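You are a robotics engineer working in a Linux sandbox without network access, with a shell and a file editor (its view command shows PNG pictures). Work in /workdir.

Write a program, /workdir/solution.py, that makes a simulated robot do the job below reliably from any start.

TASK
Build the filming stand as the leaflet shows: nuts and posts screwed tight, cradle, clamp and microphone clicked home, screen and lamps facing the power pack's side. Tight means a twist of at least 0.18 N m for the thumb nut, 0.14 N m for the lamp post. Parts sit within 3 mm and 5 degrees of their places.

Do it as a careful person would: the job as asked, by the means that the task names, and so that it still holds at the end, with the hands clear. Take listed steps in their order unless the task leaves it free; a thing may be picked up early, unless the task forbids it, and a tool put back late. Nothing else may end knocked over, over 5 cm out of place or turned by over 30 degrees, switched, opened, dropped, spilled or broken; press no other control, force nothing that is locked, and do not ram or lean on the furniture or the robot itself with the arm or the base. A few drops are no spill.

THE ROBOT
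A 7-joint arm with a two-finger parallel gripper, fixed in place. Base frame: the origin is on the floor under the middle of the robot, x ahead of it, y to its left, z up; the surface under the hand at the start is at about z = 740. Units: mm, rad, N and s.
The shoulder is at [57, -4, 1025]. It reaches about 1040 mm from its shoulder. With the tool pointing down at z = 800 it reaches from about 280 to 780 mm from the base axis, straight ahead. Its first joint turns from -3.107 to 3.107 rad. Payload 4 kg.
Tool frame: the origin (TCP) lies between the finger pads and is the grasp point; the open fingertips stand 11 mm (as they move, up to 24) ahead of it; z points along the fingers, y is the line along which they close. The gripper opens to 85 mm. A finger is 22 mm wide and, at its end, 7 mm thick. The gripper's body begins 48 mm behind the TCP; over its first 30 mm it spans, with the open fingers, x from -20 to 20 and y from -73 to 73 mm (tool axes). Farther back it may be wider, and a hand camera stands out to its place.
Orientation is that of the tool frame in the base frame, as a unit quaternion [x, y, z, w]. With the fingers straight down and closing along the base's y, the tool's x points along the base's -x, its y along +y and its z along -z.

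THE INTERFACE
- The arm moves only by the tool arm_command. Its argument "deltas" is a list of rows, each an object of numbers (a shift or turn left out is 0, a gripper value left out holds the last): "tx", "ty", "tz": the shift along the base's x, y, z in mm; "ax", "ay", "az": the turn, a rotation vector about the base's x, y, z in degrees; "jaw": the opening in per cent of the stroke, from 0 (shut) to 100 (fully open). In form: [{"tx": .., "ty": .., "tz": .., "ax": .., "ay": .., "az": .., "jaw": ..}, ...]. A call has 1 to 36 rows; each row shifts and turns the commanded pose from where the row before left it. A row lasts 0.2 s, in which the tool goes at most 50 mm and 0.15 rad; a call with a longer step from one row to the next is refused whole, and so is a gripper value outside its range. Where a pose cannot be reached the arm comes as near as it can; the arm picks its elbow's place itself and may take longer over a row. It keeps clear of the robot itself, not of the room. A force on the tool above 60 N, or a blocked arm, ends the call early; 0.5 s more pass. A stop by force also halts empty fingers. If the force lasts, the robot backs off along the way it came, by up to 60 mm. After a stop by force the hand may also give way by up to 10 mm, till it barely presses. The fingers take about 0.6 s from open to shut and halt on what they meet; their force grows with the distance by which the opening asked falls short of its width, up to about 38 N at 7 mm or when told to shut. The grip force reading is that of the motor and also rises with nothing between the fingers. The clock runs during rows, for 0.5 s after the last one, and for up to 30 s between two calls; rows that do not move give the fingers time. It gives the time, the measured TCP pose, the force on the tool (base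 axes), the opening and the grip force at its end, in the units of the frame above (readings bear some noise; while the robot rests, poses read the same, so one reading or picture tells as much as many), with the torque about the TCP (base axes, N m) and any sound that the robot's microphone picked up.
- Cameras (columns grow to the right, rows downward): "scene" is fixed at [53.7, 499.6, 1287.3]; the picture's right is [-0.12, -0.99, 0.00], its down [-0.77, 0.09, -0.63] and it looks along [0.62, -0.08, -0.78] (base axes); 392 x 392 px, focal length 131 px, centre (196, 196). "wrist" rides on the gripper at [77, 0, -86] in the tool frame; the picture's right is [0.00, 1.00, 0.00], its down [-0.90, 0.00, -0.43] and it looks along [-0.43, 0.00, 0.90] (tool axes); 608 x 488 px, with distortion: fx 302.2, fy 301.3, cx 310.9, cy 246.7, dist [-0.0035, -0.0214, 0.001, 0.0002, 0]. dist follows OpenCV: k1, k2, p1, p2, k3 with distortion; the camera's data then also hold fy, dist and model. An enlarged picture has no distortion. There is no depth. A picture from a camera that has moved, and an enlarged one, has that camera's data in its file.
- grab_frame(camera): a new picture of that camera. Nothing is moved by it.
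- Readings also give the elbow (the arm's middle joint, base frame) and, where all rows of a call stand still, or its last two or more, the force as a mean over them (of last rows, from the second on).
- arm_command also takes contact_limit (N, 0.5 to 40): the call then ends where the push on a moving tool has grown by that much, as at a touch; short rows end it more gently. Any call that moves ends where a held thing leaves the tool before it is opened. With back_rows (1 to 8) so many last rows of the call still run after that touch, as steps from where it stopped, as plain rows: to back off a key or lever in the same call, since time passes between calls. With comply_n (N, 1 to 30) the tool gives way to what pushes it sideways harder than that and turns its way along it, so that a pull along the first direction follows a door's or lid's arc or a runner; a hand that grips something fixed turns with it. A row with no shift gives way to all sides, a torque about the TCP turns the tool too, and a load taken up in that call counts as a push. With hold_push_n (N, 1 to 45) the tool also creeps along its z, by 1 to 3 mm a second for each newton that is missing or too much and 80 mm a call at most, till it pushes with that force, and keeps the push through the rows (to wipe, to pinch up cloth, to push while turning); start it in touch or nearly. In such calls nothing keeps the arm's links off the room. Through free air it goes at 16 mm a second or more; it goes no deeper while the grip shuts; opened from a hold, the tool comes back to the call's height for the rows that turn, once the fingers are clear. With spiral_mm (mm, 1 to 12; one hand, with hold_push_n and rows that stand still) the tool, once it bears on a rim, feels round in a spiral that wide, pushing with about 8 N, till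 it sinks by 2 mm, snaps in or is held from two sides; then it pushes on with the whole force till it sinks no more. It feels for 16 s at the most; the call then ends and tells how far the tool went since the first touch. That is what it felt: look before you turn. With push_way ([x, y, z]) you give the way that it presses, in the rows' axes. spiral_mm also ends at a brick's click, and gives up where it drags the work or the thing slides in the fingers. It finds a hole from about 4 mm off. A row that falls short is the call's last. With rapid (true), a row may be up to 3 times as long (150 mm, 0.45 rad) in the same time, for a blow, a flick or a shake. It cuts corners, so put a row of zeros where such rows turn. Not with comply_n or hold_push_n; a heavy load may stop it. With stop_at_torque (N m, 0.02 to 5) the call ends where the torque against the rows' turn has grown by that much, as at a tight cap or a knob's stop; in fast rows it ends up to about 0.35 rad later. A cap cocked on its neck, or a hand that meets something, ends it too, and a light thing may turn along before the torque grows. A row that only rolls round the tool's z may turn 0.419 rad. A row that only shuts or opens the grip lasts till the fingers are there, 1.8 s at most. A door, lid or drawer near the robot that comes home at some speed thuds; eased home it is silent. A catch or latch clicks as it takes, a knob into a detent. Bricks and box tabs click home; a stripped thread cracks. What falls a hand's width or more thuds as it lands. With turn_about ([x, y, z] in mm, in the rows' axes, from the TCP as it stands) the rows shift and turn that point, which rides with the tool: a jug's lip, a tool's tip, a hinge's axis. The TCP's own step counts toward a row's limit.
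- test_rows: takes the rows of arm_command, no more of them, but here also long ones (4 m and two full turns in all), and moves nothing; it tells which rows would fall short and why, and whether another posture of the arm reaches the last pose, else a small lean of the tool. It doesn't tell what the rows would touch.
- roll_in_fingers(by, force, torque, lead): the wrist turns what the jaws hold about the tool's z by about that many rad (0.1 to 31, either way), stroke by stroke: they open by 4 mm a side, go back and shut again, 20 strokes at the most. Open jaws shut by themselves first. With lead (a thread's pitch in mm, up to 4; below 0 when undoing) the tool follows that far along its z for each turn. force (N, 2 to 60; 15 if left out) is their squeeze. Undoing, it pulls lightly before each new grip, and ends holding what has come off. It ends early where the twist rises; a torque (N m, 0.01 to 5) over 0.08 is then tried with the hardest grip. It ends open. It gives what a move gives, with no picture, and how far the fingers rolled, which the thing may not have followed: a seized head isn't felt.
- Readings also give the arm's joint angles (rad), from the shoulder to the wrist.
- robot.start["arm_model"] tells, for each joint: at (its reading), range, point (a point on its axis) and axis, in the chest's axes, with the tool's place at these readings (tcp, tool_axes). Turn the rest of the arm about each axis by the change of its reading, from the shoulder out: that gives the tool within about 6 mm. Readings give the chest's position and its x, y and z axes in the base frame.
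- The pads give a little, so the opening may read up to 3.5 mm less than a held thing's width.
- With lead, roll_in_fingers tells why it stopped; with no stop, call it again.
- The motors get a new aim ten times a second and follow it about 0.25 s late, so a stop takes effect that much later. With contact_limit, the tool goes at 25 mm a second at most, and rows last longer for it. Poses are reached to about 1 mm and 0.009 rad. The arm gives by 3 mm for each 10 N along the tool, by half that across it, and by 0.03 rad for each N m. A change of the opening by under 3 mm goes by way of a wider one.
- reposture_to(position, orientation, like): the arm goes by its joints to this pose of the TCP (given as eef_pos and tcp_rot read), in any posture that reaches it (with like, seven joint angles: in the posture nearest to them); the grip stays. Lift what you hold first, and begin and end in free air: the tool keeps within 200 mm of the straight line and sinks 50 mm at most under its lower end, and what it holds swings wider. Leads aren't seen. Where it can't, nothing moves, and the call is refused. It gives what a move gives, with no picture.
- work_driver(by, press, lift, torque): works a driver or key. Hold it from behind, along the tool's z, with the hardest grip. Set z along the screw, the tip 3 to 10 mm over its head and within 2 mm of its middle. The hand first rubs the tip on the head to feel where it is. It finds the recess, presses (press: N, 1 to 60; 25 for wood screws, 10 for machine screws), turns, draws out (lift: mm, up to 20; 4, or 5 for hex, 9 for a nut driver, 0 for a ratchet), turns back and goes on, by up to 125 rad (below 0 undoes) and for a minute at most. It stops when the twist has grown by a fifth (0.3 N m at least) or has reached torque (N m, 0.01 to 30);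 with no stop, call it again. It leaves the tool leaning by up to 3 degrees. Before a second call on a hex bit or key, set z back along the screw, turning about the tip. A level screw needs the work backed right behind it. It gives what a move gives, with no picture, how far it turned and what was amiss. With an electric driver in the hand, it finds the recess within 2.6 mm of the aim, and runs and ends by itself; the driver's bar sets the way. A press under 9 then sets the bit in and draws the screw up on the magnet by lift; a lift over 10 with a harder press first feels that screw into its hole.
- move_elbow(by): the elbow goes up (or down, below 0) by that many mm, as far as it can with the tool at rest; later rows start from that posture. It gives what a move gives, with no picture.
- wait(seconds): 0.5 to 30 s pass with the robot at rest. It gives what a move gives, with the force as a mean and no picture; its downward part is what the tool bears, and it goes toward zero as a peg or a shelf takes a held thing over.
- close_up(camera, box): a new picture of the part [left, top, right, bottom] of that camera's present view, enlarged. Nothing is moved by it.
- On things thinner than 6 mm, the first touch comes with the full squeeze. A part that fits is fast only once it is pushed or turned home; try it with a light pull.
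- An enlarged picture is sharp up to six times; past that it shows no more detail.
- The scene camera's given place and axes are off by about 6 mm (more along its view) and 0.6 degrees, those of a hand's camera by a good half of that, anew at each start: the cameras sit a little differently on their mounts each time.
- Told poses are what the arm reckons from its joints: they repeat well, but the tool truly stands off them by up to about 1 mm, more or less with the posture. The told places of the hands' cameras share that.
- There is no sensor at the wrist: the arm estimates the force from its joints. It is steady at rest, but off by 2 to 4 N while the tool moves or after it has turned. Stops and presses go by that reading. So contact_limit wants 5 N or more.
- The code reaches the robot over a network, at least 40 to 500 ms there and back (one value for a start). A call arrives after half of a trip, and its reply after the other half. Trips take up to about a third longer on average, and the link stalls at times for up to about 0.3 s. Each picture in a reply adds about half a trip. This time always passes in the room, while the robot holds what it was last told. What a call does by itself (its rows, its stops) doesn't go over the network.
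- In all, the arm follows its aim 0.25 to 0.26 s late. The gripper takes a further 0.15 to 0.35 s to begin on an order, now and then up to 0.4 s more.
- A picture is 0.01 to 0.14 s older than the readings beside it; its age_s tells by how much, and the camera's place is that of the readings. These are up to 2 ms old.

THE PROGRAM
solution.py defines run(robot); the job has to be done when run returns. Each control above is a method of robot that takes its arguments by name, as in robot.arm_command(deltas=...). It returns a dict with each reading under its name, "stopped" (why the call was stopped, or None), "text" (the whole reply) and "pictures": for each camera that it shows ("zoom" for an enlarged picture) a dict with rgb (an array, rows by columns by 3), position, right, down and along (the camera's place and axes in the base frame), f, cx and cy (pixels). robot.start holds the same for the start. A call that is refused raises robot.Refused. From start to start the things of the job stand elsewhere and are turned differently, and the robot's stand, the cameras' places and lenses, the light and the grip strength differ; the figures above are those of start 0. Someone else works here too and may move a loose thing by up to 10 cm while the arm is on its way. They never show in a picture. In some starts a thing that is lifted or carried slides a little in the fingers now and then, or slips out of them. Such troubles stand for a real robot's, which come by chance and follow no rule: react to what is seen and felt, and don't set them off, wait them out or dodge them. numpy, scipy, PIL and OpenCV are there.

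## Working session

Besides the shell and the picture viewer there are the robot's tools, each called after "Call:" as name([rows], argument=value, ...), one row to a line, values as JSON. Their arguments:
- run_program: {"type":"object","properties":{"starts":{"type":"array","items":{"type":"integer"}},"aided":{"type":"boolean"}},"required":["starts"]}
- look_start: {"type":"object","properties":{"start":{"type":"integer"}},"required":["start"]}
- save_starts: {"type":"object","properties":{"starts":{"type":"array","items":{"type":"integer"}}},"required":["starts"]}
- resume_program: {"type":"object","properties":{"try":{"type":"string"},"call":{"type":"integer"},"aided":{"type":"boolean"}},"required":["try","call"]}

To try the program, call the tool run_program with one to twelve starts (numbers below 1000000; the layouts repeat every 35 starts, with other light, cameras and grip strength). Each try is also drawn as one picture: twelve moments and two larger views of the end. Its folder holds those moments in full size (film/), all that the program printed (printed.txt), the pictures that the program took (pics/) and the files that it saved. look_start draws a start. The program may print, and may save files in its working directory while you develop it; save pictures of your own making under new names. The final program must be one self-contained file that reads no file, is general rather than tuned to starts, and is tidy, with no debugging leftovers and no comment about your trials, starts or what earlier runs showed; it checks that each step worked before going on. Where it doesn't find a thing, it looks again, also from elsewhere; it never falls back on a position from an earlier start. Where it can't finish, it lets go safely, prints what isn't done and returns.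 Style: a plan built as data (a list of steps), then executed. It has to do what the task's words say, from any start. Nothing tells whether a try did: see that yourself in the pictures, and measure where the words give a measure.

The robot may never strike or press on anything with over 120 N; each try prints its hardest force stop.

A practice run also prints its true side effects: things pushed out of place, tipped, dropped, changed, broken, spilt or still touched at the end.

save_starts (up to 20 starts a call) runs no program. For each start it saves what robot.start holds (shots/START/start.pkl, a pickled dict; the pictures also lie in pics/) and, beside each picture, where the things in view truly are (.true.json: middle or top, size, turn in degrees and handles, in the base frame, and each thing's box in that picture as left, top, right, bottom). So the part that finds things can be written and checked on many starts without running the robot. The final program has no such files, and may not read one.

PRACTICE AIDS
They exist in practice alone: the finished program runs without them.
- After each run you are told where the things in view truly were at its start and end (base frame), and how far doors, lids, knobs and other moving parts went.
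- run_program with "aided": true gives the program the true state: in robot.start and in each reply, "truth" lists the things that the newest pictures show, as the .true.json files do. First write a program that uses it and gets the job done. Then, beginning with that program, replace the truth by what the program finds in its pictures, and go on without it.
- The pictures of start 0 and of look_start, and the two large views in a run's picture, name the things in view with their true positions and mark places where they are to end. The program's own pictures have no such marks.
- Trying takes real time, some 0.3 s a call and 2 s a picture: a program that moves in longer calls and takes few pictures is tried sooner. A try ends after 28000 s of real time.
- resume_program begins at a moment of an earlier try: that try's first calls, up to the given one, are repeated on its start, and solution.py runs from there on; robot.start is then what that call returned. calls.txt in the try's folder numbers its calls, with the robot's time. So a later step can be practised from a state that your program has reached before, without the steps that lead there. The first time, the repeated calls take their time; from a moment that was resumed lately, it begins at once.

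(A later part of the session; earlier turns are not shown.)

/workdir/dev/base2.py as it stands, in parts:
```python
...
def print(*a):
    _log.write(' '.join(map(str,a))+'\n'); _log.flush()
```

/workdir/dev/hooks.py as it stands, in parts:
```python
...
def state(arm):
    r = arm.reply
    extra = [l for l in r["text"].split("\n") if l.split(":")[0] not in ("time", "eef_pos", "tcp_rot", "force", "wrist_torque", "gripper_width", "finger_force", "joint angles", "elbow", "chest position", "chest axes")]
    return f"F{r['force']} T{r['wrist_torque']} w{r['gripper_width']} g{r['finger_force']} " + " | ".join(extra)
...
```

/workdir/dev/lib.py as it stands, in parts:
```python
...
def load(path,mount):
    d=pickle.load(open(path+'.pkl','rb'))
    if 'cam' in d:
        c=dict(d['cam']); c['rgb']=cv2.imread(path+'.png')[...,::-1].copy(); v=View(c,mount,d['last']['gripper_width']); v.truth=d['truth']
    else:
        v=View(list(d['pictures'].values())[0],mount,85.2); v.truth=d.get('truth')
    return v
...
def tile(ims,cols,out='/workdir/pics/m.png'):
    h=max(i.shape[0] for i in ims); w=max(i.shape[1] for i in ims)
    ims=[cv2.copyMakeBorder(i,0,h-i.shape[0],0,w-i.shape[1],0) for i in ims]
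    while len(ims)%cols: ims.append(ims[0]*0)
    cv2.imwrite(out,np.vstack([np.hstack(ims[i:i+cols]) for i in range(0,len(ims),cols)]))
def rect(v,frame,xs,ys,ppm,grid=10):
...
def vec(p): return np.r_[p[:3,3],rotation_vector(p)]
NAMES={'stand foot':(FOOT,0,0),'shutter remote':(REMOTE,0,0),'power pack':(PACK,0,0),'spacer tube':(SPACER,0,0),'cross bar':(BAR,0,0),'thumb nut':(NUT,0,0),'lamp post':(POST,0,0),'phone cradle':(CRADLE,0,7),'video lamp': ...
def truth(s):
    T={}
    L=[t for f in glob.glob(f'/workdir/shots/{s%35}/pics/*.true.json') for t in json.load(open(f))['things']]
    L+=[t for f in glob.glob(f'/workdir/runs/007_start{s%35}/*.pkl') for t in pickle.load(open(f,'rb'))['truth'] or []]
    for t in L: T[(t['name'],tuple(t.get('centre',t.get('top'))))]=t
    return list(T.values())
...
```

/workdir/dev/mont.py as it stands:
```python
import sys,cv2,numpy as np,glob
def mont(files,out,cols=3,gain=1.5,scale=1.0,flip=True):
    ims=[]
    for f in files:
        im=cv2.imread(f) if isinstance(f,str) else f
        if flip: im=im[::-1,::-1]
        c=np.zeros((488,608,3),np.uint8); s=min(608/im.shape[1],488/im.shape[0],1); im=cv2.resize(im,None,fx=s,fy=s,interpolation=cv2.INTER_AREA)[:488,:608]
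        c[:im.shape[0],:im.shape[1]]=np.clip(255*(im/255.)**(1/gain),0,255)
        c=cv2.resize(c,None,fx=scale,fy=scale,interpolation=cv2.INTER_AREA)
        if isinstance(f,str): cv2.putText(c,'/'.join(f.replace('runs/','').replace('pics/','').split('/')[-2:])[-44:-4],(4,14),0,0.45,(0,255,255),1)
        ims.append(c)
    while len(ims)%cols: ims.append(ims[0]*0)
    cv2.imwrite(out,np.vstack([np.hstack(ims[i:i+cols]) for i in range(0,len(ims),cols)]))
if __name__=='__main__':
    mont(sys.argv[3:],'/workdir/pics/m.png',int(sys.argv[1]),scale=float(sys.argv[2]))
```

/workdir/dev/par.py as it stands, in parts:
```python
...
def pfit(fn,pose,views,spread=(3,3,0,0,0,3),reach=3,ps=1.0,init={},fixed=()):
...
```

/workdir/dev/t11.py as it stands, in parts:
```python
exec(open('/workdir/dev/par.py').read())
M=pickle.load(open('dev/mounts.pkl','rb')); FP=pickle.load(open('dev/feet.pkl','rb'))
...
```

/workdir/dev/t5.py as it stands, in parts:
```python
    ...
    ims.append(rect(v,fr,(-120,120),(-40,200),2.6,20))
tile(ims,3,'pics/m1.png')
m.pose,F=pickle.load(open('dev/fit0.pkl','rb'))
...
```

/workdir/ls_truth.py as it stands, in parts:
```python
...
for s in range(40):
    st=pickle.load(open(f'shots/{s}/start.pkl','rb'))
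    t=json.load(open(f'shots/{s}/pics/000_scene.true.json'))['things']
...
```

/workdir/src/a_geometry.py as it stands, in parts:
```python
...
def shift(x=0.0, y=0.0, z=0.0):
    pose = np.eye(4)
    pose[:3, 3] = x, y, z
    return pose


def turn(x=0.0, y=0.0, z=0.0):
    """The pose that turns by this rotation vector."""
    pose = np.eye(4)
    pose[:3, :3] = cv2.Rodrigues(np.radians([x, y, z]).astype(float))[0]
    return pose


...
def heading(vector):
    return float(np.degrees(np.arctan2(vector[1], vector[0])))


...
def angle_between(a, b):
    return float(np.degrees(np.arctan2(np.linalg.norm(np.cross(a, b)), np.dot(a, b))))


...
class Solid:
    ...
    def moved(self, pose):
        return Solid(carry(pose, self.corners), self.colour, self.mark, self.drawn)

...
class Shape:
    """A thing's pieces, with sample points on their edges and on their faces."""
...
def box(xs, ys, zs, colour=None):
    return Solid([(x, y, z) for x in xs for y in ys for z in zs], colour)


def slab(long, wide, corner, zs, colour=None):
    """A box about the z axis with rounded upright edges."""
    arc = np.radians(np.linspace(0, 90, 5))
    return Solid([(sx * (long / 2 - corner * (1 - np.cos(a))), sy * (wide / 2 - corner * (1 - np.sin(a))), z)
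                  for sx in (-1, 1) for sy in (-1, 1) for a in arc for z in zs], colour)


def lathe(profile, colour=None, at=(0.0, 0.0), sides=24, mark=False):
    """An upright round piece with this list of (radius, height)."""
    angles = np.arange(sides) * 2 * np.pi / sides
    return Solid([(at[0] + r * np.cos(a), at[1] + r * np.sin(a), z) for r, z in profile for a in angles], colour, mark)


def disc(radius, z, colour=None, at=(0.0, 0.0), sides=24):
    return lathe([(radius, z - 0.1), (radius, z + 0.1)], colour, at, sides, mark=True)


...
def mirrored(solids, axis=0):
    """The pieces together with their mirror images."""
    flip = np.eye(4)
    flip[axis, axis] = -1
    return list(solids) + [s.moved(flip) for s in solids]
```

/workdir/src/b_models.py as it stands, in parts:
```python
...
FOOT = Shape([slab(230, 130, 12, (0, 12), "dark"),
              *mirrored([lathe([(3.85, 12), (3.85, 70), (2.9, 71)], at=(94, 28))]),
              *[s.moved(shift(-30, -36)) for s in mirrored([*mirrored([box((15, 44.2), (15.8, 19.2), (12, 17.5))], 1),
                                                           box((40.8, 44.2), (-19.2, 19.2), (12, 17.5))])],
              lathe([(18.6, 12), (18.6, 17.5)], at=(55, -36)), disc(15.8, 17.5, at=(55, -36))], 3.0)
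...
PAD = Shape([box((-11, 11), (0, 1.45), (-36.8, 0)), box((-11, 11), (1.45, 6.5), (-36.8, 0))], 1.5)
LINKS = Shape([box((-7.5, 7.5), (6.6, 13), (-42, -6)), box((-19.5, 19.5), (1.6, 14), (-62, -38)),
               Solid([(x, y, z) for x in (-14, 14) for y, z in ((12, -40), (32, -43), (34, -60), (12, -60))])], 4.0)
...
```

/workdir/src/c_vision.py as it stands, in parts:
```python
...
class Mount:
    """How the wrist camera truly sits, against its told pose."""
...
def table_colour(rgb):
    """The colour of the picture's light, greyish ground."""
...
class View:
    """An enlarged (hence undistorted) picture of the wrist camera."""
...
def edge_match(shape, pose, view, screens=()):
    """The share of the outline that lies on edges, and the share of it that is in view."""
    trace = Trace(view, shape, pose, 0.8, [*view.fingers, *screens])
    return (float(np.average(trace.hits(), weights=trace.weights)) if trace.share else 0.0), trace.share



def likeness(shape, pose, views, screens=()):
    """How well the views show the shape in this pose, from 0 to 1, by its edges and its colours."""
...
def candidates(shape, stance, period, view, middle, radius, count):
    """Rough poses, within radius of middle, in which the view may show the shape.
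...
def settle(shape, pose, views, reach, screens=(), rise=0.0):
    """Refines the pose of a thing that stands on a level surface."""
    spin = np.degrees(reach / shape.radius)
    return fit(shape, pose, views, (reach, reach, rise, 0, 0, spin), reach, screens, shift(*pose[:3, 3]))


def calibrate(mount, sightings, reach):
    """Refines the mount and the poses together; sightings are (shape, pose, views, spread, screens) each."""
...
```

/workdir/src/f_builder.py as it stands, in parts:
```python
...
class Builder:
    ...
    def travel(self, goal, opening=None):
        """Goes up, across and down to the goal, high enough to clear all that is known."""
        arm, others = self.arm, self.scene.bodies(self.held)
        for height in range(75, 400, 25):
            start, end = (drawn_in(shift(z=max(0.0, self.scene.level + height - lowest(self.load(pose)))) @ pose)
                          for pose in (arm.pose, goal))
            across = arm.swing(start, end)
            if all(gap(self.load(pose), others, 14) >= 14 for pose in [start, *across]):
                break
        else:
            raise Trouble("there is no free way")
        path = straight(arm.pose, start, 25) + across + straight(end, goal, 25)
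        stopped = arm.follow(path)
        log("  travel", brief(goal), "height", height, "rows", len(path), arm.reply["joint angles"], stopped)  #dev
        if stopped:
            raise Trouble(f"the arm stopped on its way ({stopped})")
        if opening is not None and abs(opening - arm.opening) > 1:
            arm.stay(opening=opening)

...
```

View /workdir/pics/m.png

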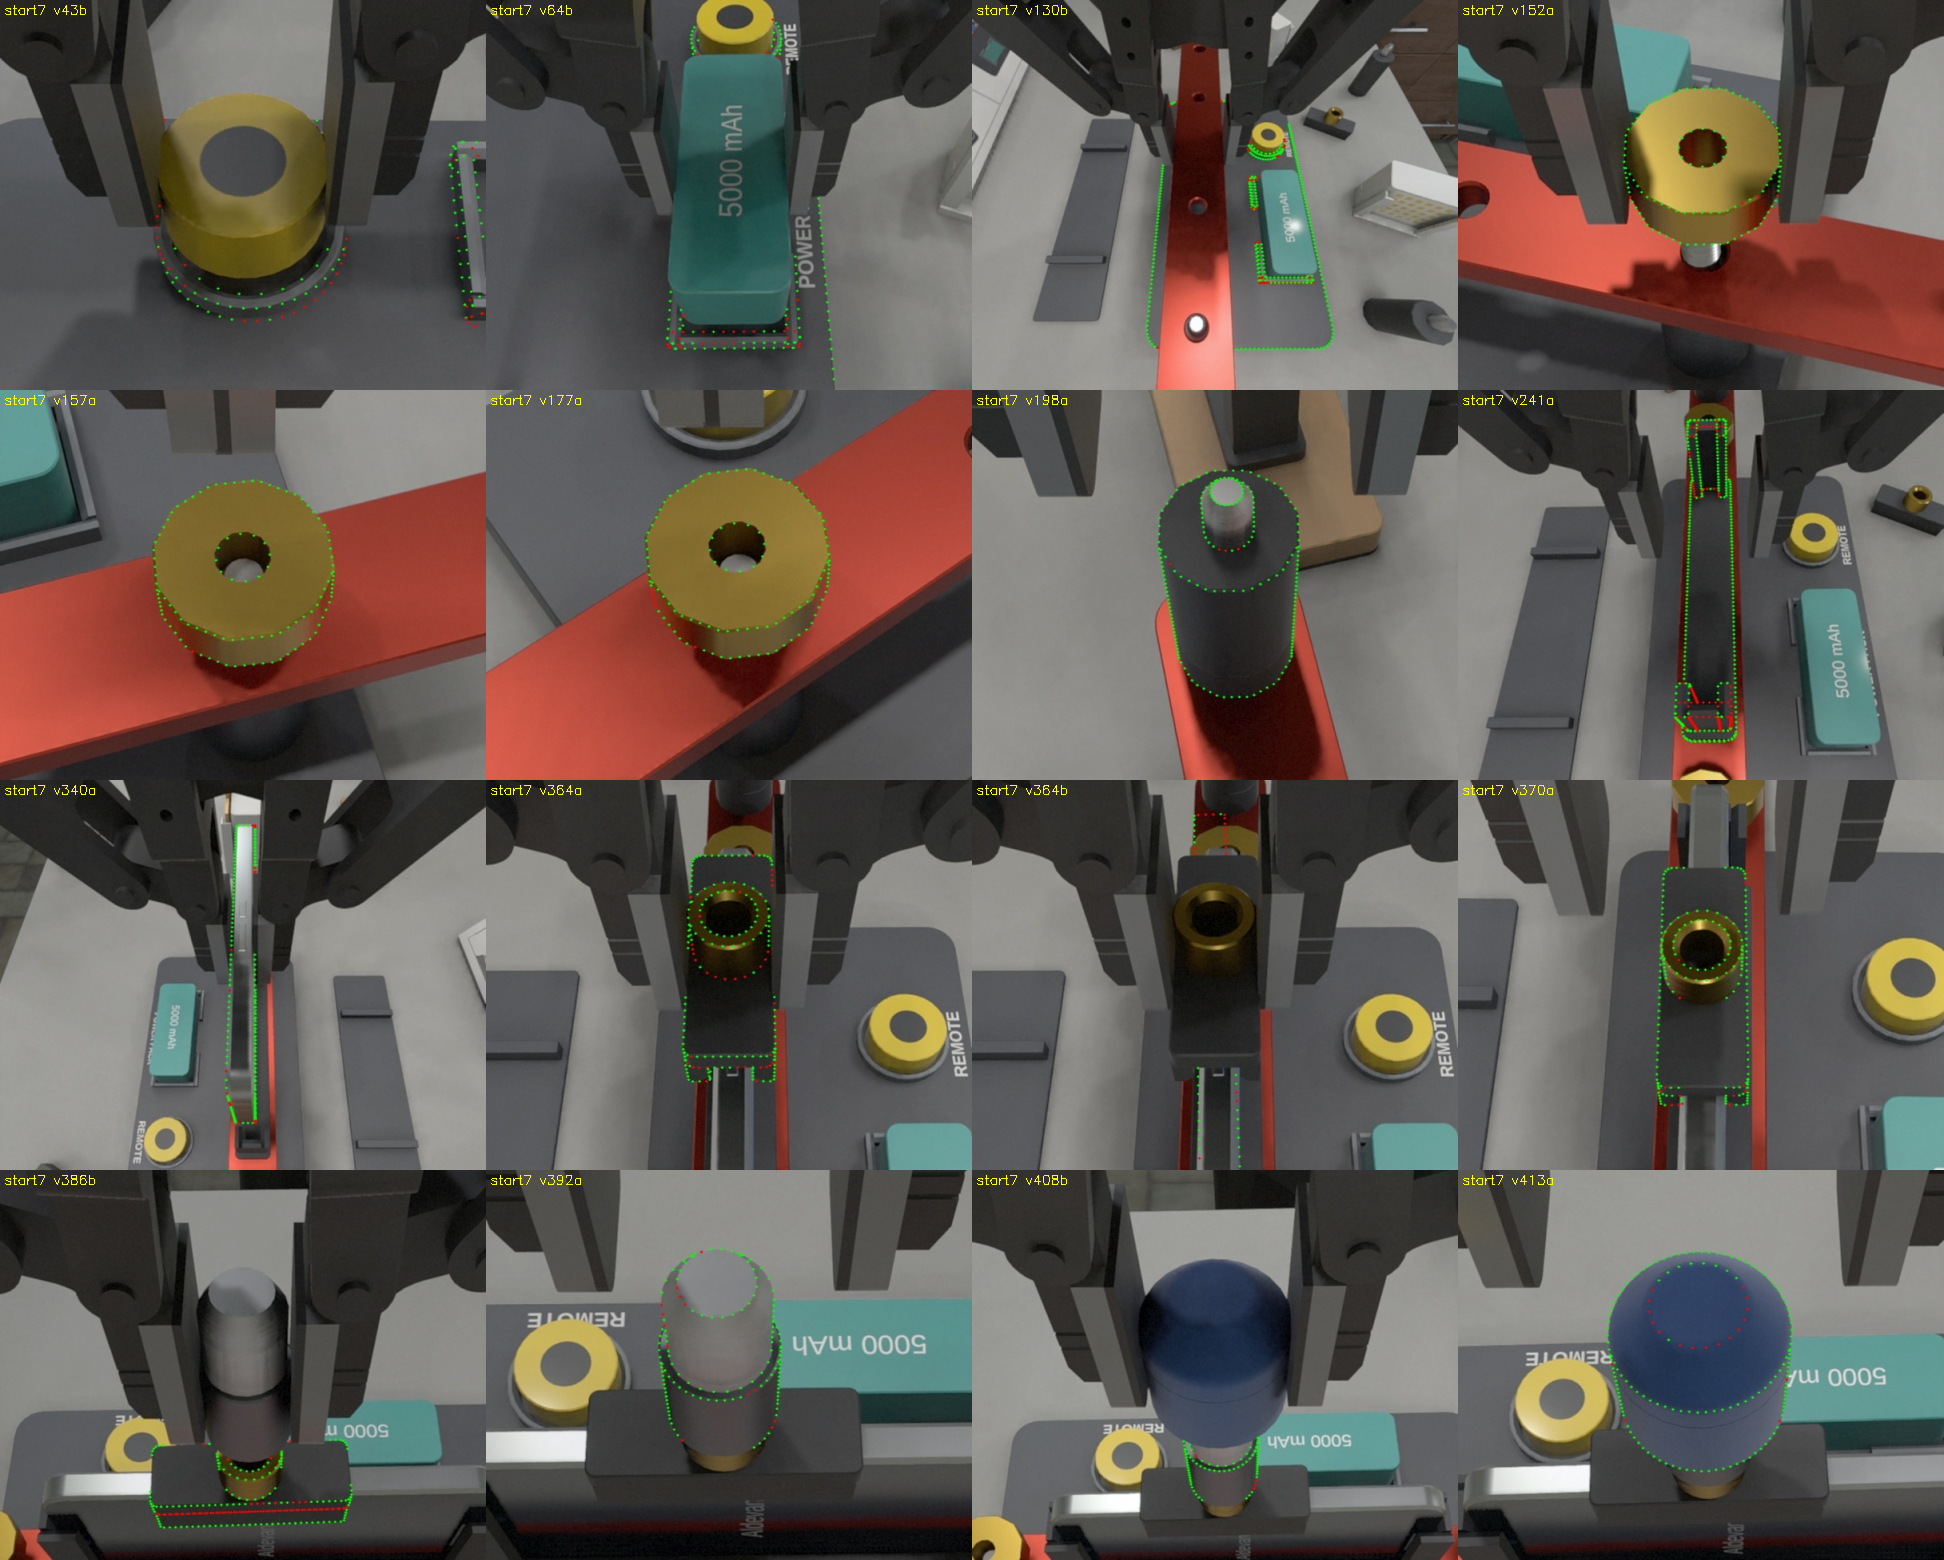

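```bash
cd /workdir && cat >> dev/lib.py <<'E'
def log(*a): pass
def brief(p): return np.r_[p[:3, 3], heading(p[:3, 0]), angle_between(p[:3, 2], [0, 0, 1])].round(1)
def pic(run,n,mount,w=85.2):
    f=glob.glob(f'/workdir/runs/{run}/pics/{n:03d}_*.png')[0]; c=json.load(open(f[:-4]+'.json')); c['rgb']=cv2.imread(f)[...,::-1].copy()
    return View(c,mount,w)
E
cat runs/010_start7/pics/006_zoom.json; echo; cat > dev/t12.py <<'E'
exec(open('/workdir/dev/par.py').read())
for s in range(40):
    st=pickle.load(open(f'shots/{s}/start.pkl','rb')); c=st['pictures']['scene']; q=st['joint angles']
    b=[t for t in truth(s) if t['name']=='cross bar'][0]; d=np.array(b['centre'])-c['position']; z=d@c['along']
    print(s,(np.array([d@c['right'],d@c['down']])/z*c['f']).round(),round(z),np.round(q,1) if q[1]<0 or s>34 or s<2 or q[5]<0 else '',end=' | ')
print()
def foot2(rr=3.85,rh=71,px=-30,py=-36,pa=44.2,pb=19.2,pg=15,pt=3.4,ph=20,pl=18,qx=55,qy=-36,qr=18.6,qi=15.8,qh=19,ql=18,h=14,L=230,W=130,c=12):
    br=[s.moved(shift(px,py)) for s in mirrored(mirrored([box((pg,pa),(pb-pt,pb),(h,ph))],1)+[box((pa-pt,pa),(-pb,pb),(h,ph))])]
    return Shape([slab(L,W,c,(0,h))]+mirrored([lathe([(rr,h),(rr,rh-1),(rr-1,rh)],at=(94,28))])+br+[lathe([(qr,h),(qr,qh)],at=(qx,qy)),disc(qi,qh,at=(qx,qy))],2.5)
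for run,V,PV,p in (('7',lambda m:[pic('010_start7',n,m) for n in (6,9,11)],lambda m:[pic('010_start7',n,m) for n in (7,12)],shift(412.4,326.3,740)@turn(z=-45)),
    ('0',lambda m:[load(f'runs/007_start0/c{n}',m) for n in range(3)]+[load(f'runs/006_start0/foot_{n}',m) for n in range(3)],lambda m:[load('runs/009_start0/g100',m)],shift(413,325.6,740)@turn(z=-45))):
    m=Mount(); V=V(m); S=[(PAD,q,[v],(.1,.1,.2,0,0,0),[(LINKS,q2) for _,q2 in v.fingers]) for v in PV(m) for _,q in v.fingers]; sh=foot2(); P={}
    for r in (8,2,1):
        p=calibrate(m,[(sh,p,V,(8,8,3,0,0,3),())]+S,r)[0]; print(vec(m.pose),brief(p))
        if r<8: sh,p,P=pfit(foot2,p,V,reach=1,init=P); print(P)
    if run=='7': tile([rect(v,p@shift(z=20),(-80,80),(-70,-10),8,5) for v in V],1)
m=Mount()
for run,n in (('010_start33',4),('010_start19',2)):
    v=pic(run,n,m); print(table_colour(v.rgb.astype(np.float32)))
    for p in candidates(FOOT,shift(z=740),360,v,v.tool[:3,3],260,3):
        p=settle(FOOT,p,[v],10); print(brief(p),edge_match(FOOT,p,v),likeness(FOOT,p,[v]))
mont(['runs/010_start33/pics/004_zoom.png','runs/010_start19/pics/002_zoom.png'],'pics/m1.png',2,1,0.7)
E
python3 dev/t12.py
```

```text
0 [ 1. -7.] 709 [-0.7  0.4 -1.3  1.5  0.4  1.5  2.5] | 1 [-14.   4.] 798 [-0.5  0.5 -1.2  1.4  0.5  1.6  2.5] | 2 [-17.  17.] 1130  | 3 [-29.  63.] 646  | 4 [-17. -26.] 708  | 5 [-7. 16.] 752  | 6 [-26.  -7.] 929  | 7 [13.  3.] 824  | 8 [-61.  51.] 666  | 9 [-13.  -6.] 1204  | 10 [-25.  46.] 659  | 11 [-5. -5.] 904  | 12 [36. 24.] 1147  | 13 [-35. -12.] 825  | 14 [ 1. -4.] 1166  | 15 [-63. -23.] 811  | 16 [-34.  51.] 655  | 17 [ 27. -33.] 1014  | 18 [-22.  -3.] 1003  | 19 [-1. -2.] 999 [ 2.1 -0.9  1.3  1.6  0.8  1.7  2.4] | 20 [ 49. -29.] 965  | 21 [-13. -26.] 1105  | 22 [-40.  -9.] 602  | 23 [ 24. -14.]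 919  | 24 [-26. -12.] 835  | 25 [-19. -26.] 596  | 26 [-20.   8.] 712  | 27 [ 20. -17.] 848  | 28 [24.  5.] 907  | 29 [13. -7.] 955  | 30 [ 6. -3.] 935  | 31 [39. 17.] 998  | 32 [28. 48.] 1148  | 33 [-57.  34.] 675  | 34 [-12. -20.] 1335  | 35 [ 2. -9.] 859 [-0.1  0.3 -0.7  1.6  0.2  1.3  2.5] | 36 [-88.   2.] 732 [1.3 0.4 0.  1.6 0.  1.2 1.8] | 37 [-24.  18.] 523 [ 1.2  0.4 -0.   1.6  0.   1.2  1.9] | 38 [-29.  63.] 477 [ 1.6  0.4  0.1  1.3 -0.   1.4  1.6] | 39 [-36.   0.] 693 [ 0.9  0.2 -0.   1.5  0.   1.4  2.2] | cat: runs/010_start7/pics/006_zoom.json: No such file or directory
Traceback (most recent call last):
  File "/workdir/dev/t12.py", line 12, in <module>
    m=Mount(); V=V(m); S=[(PAD,q,[v],(.1,.1,.2,0,0,0),[(LINKS,q2) for _,q2 in v.fingers]) for v in PV(m) for _,q in v.fingers]; sh=foot2(); P={}
                 ~^^^
  File "/workdir/dev/t12.py", line 10, in <lambda>
    for run,V,PV,p in (('7',lambda m:[pic('010_start7',n,m) for n in (6,9,11)],lambda m:[pic('010_start7',n,m) for n in (7,12)],shift(412.4,326.3,740)@turn(z=-45)),
                                      ~~~^^^^^^^^^^^^^^^^^^
  File "<string>", line 65, in pic
IndexError: list index out of range
```

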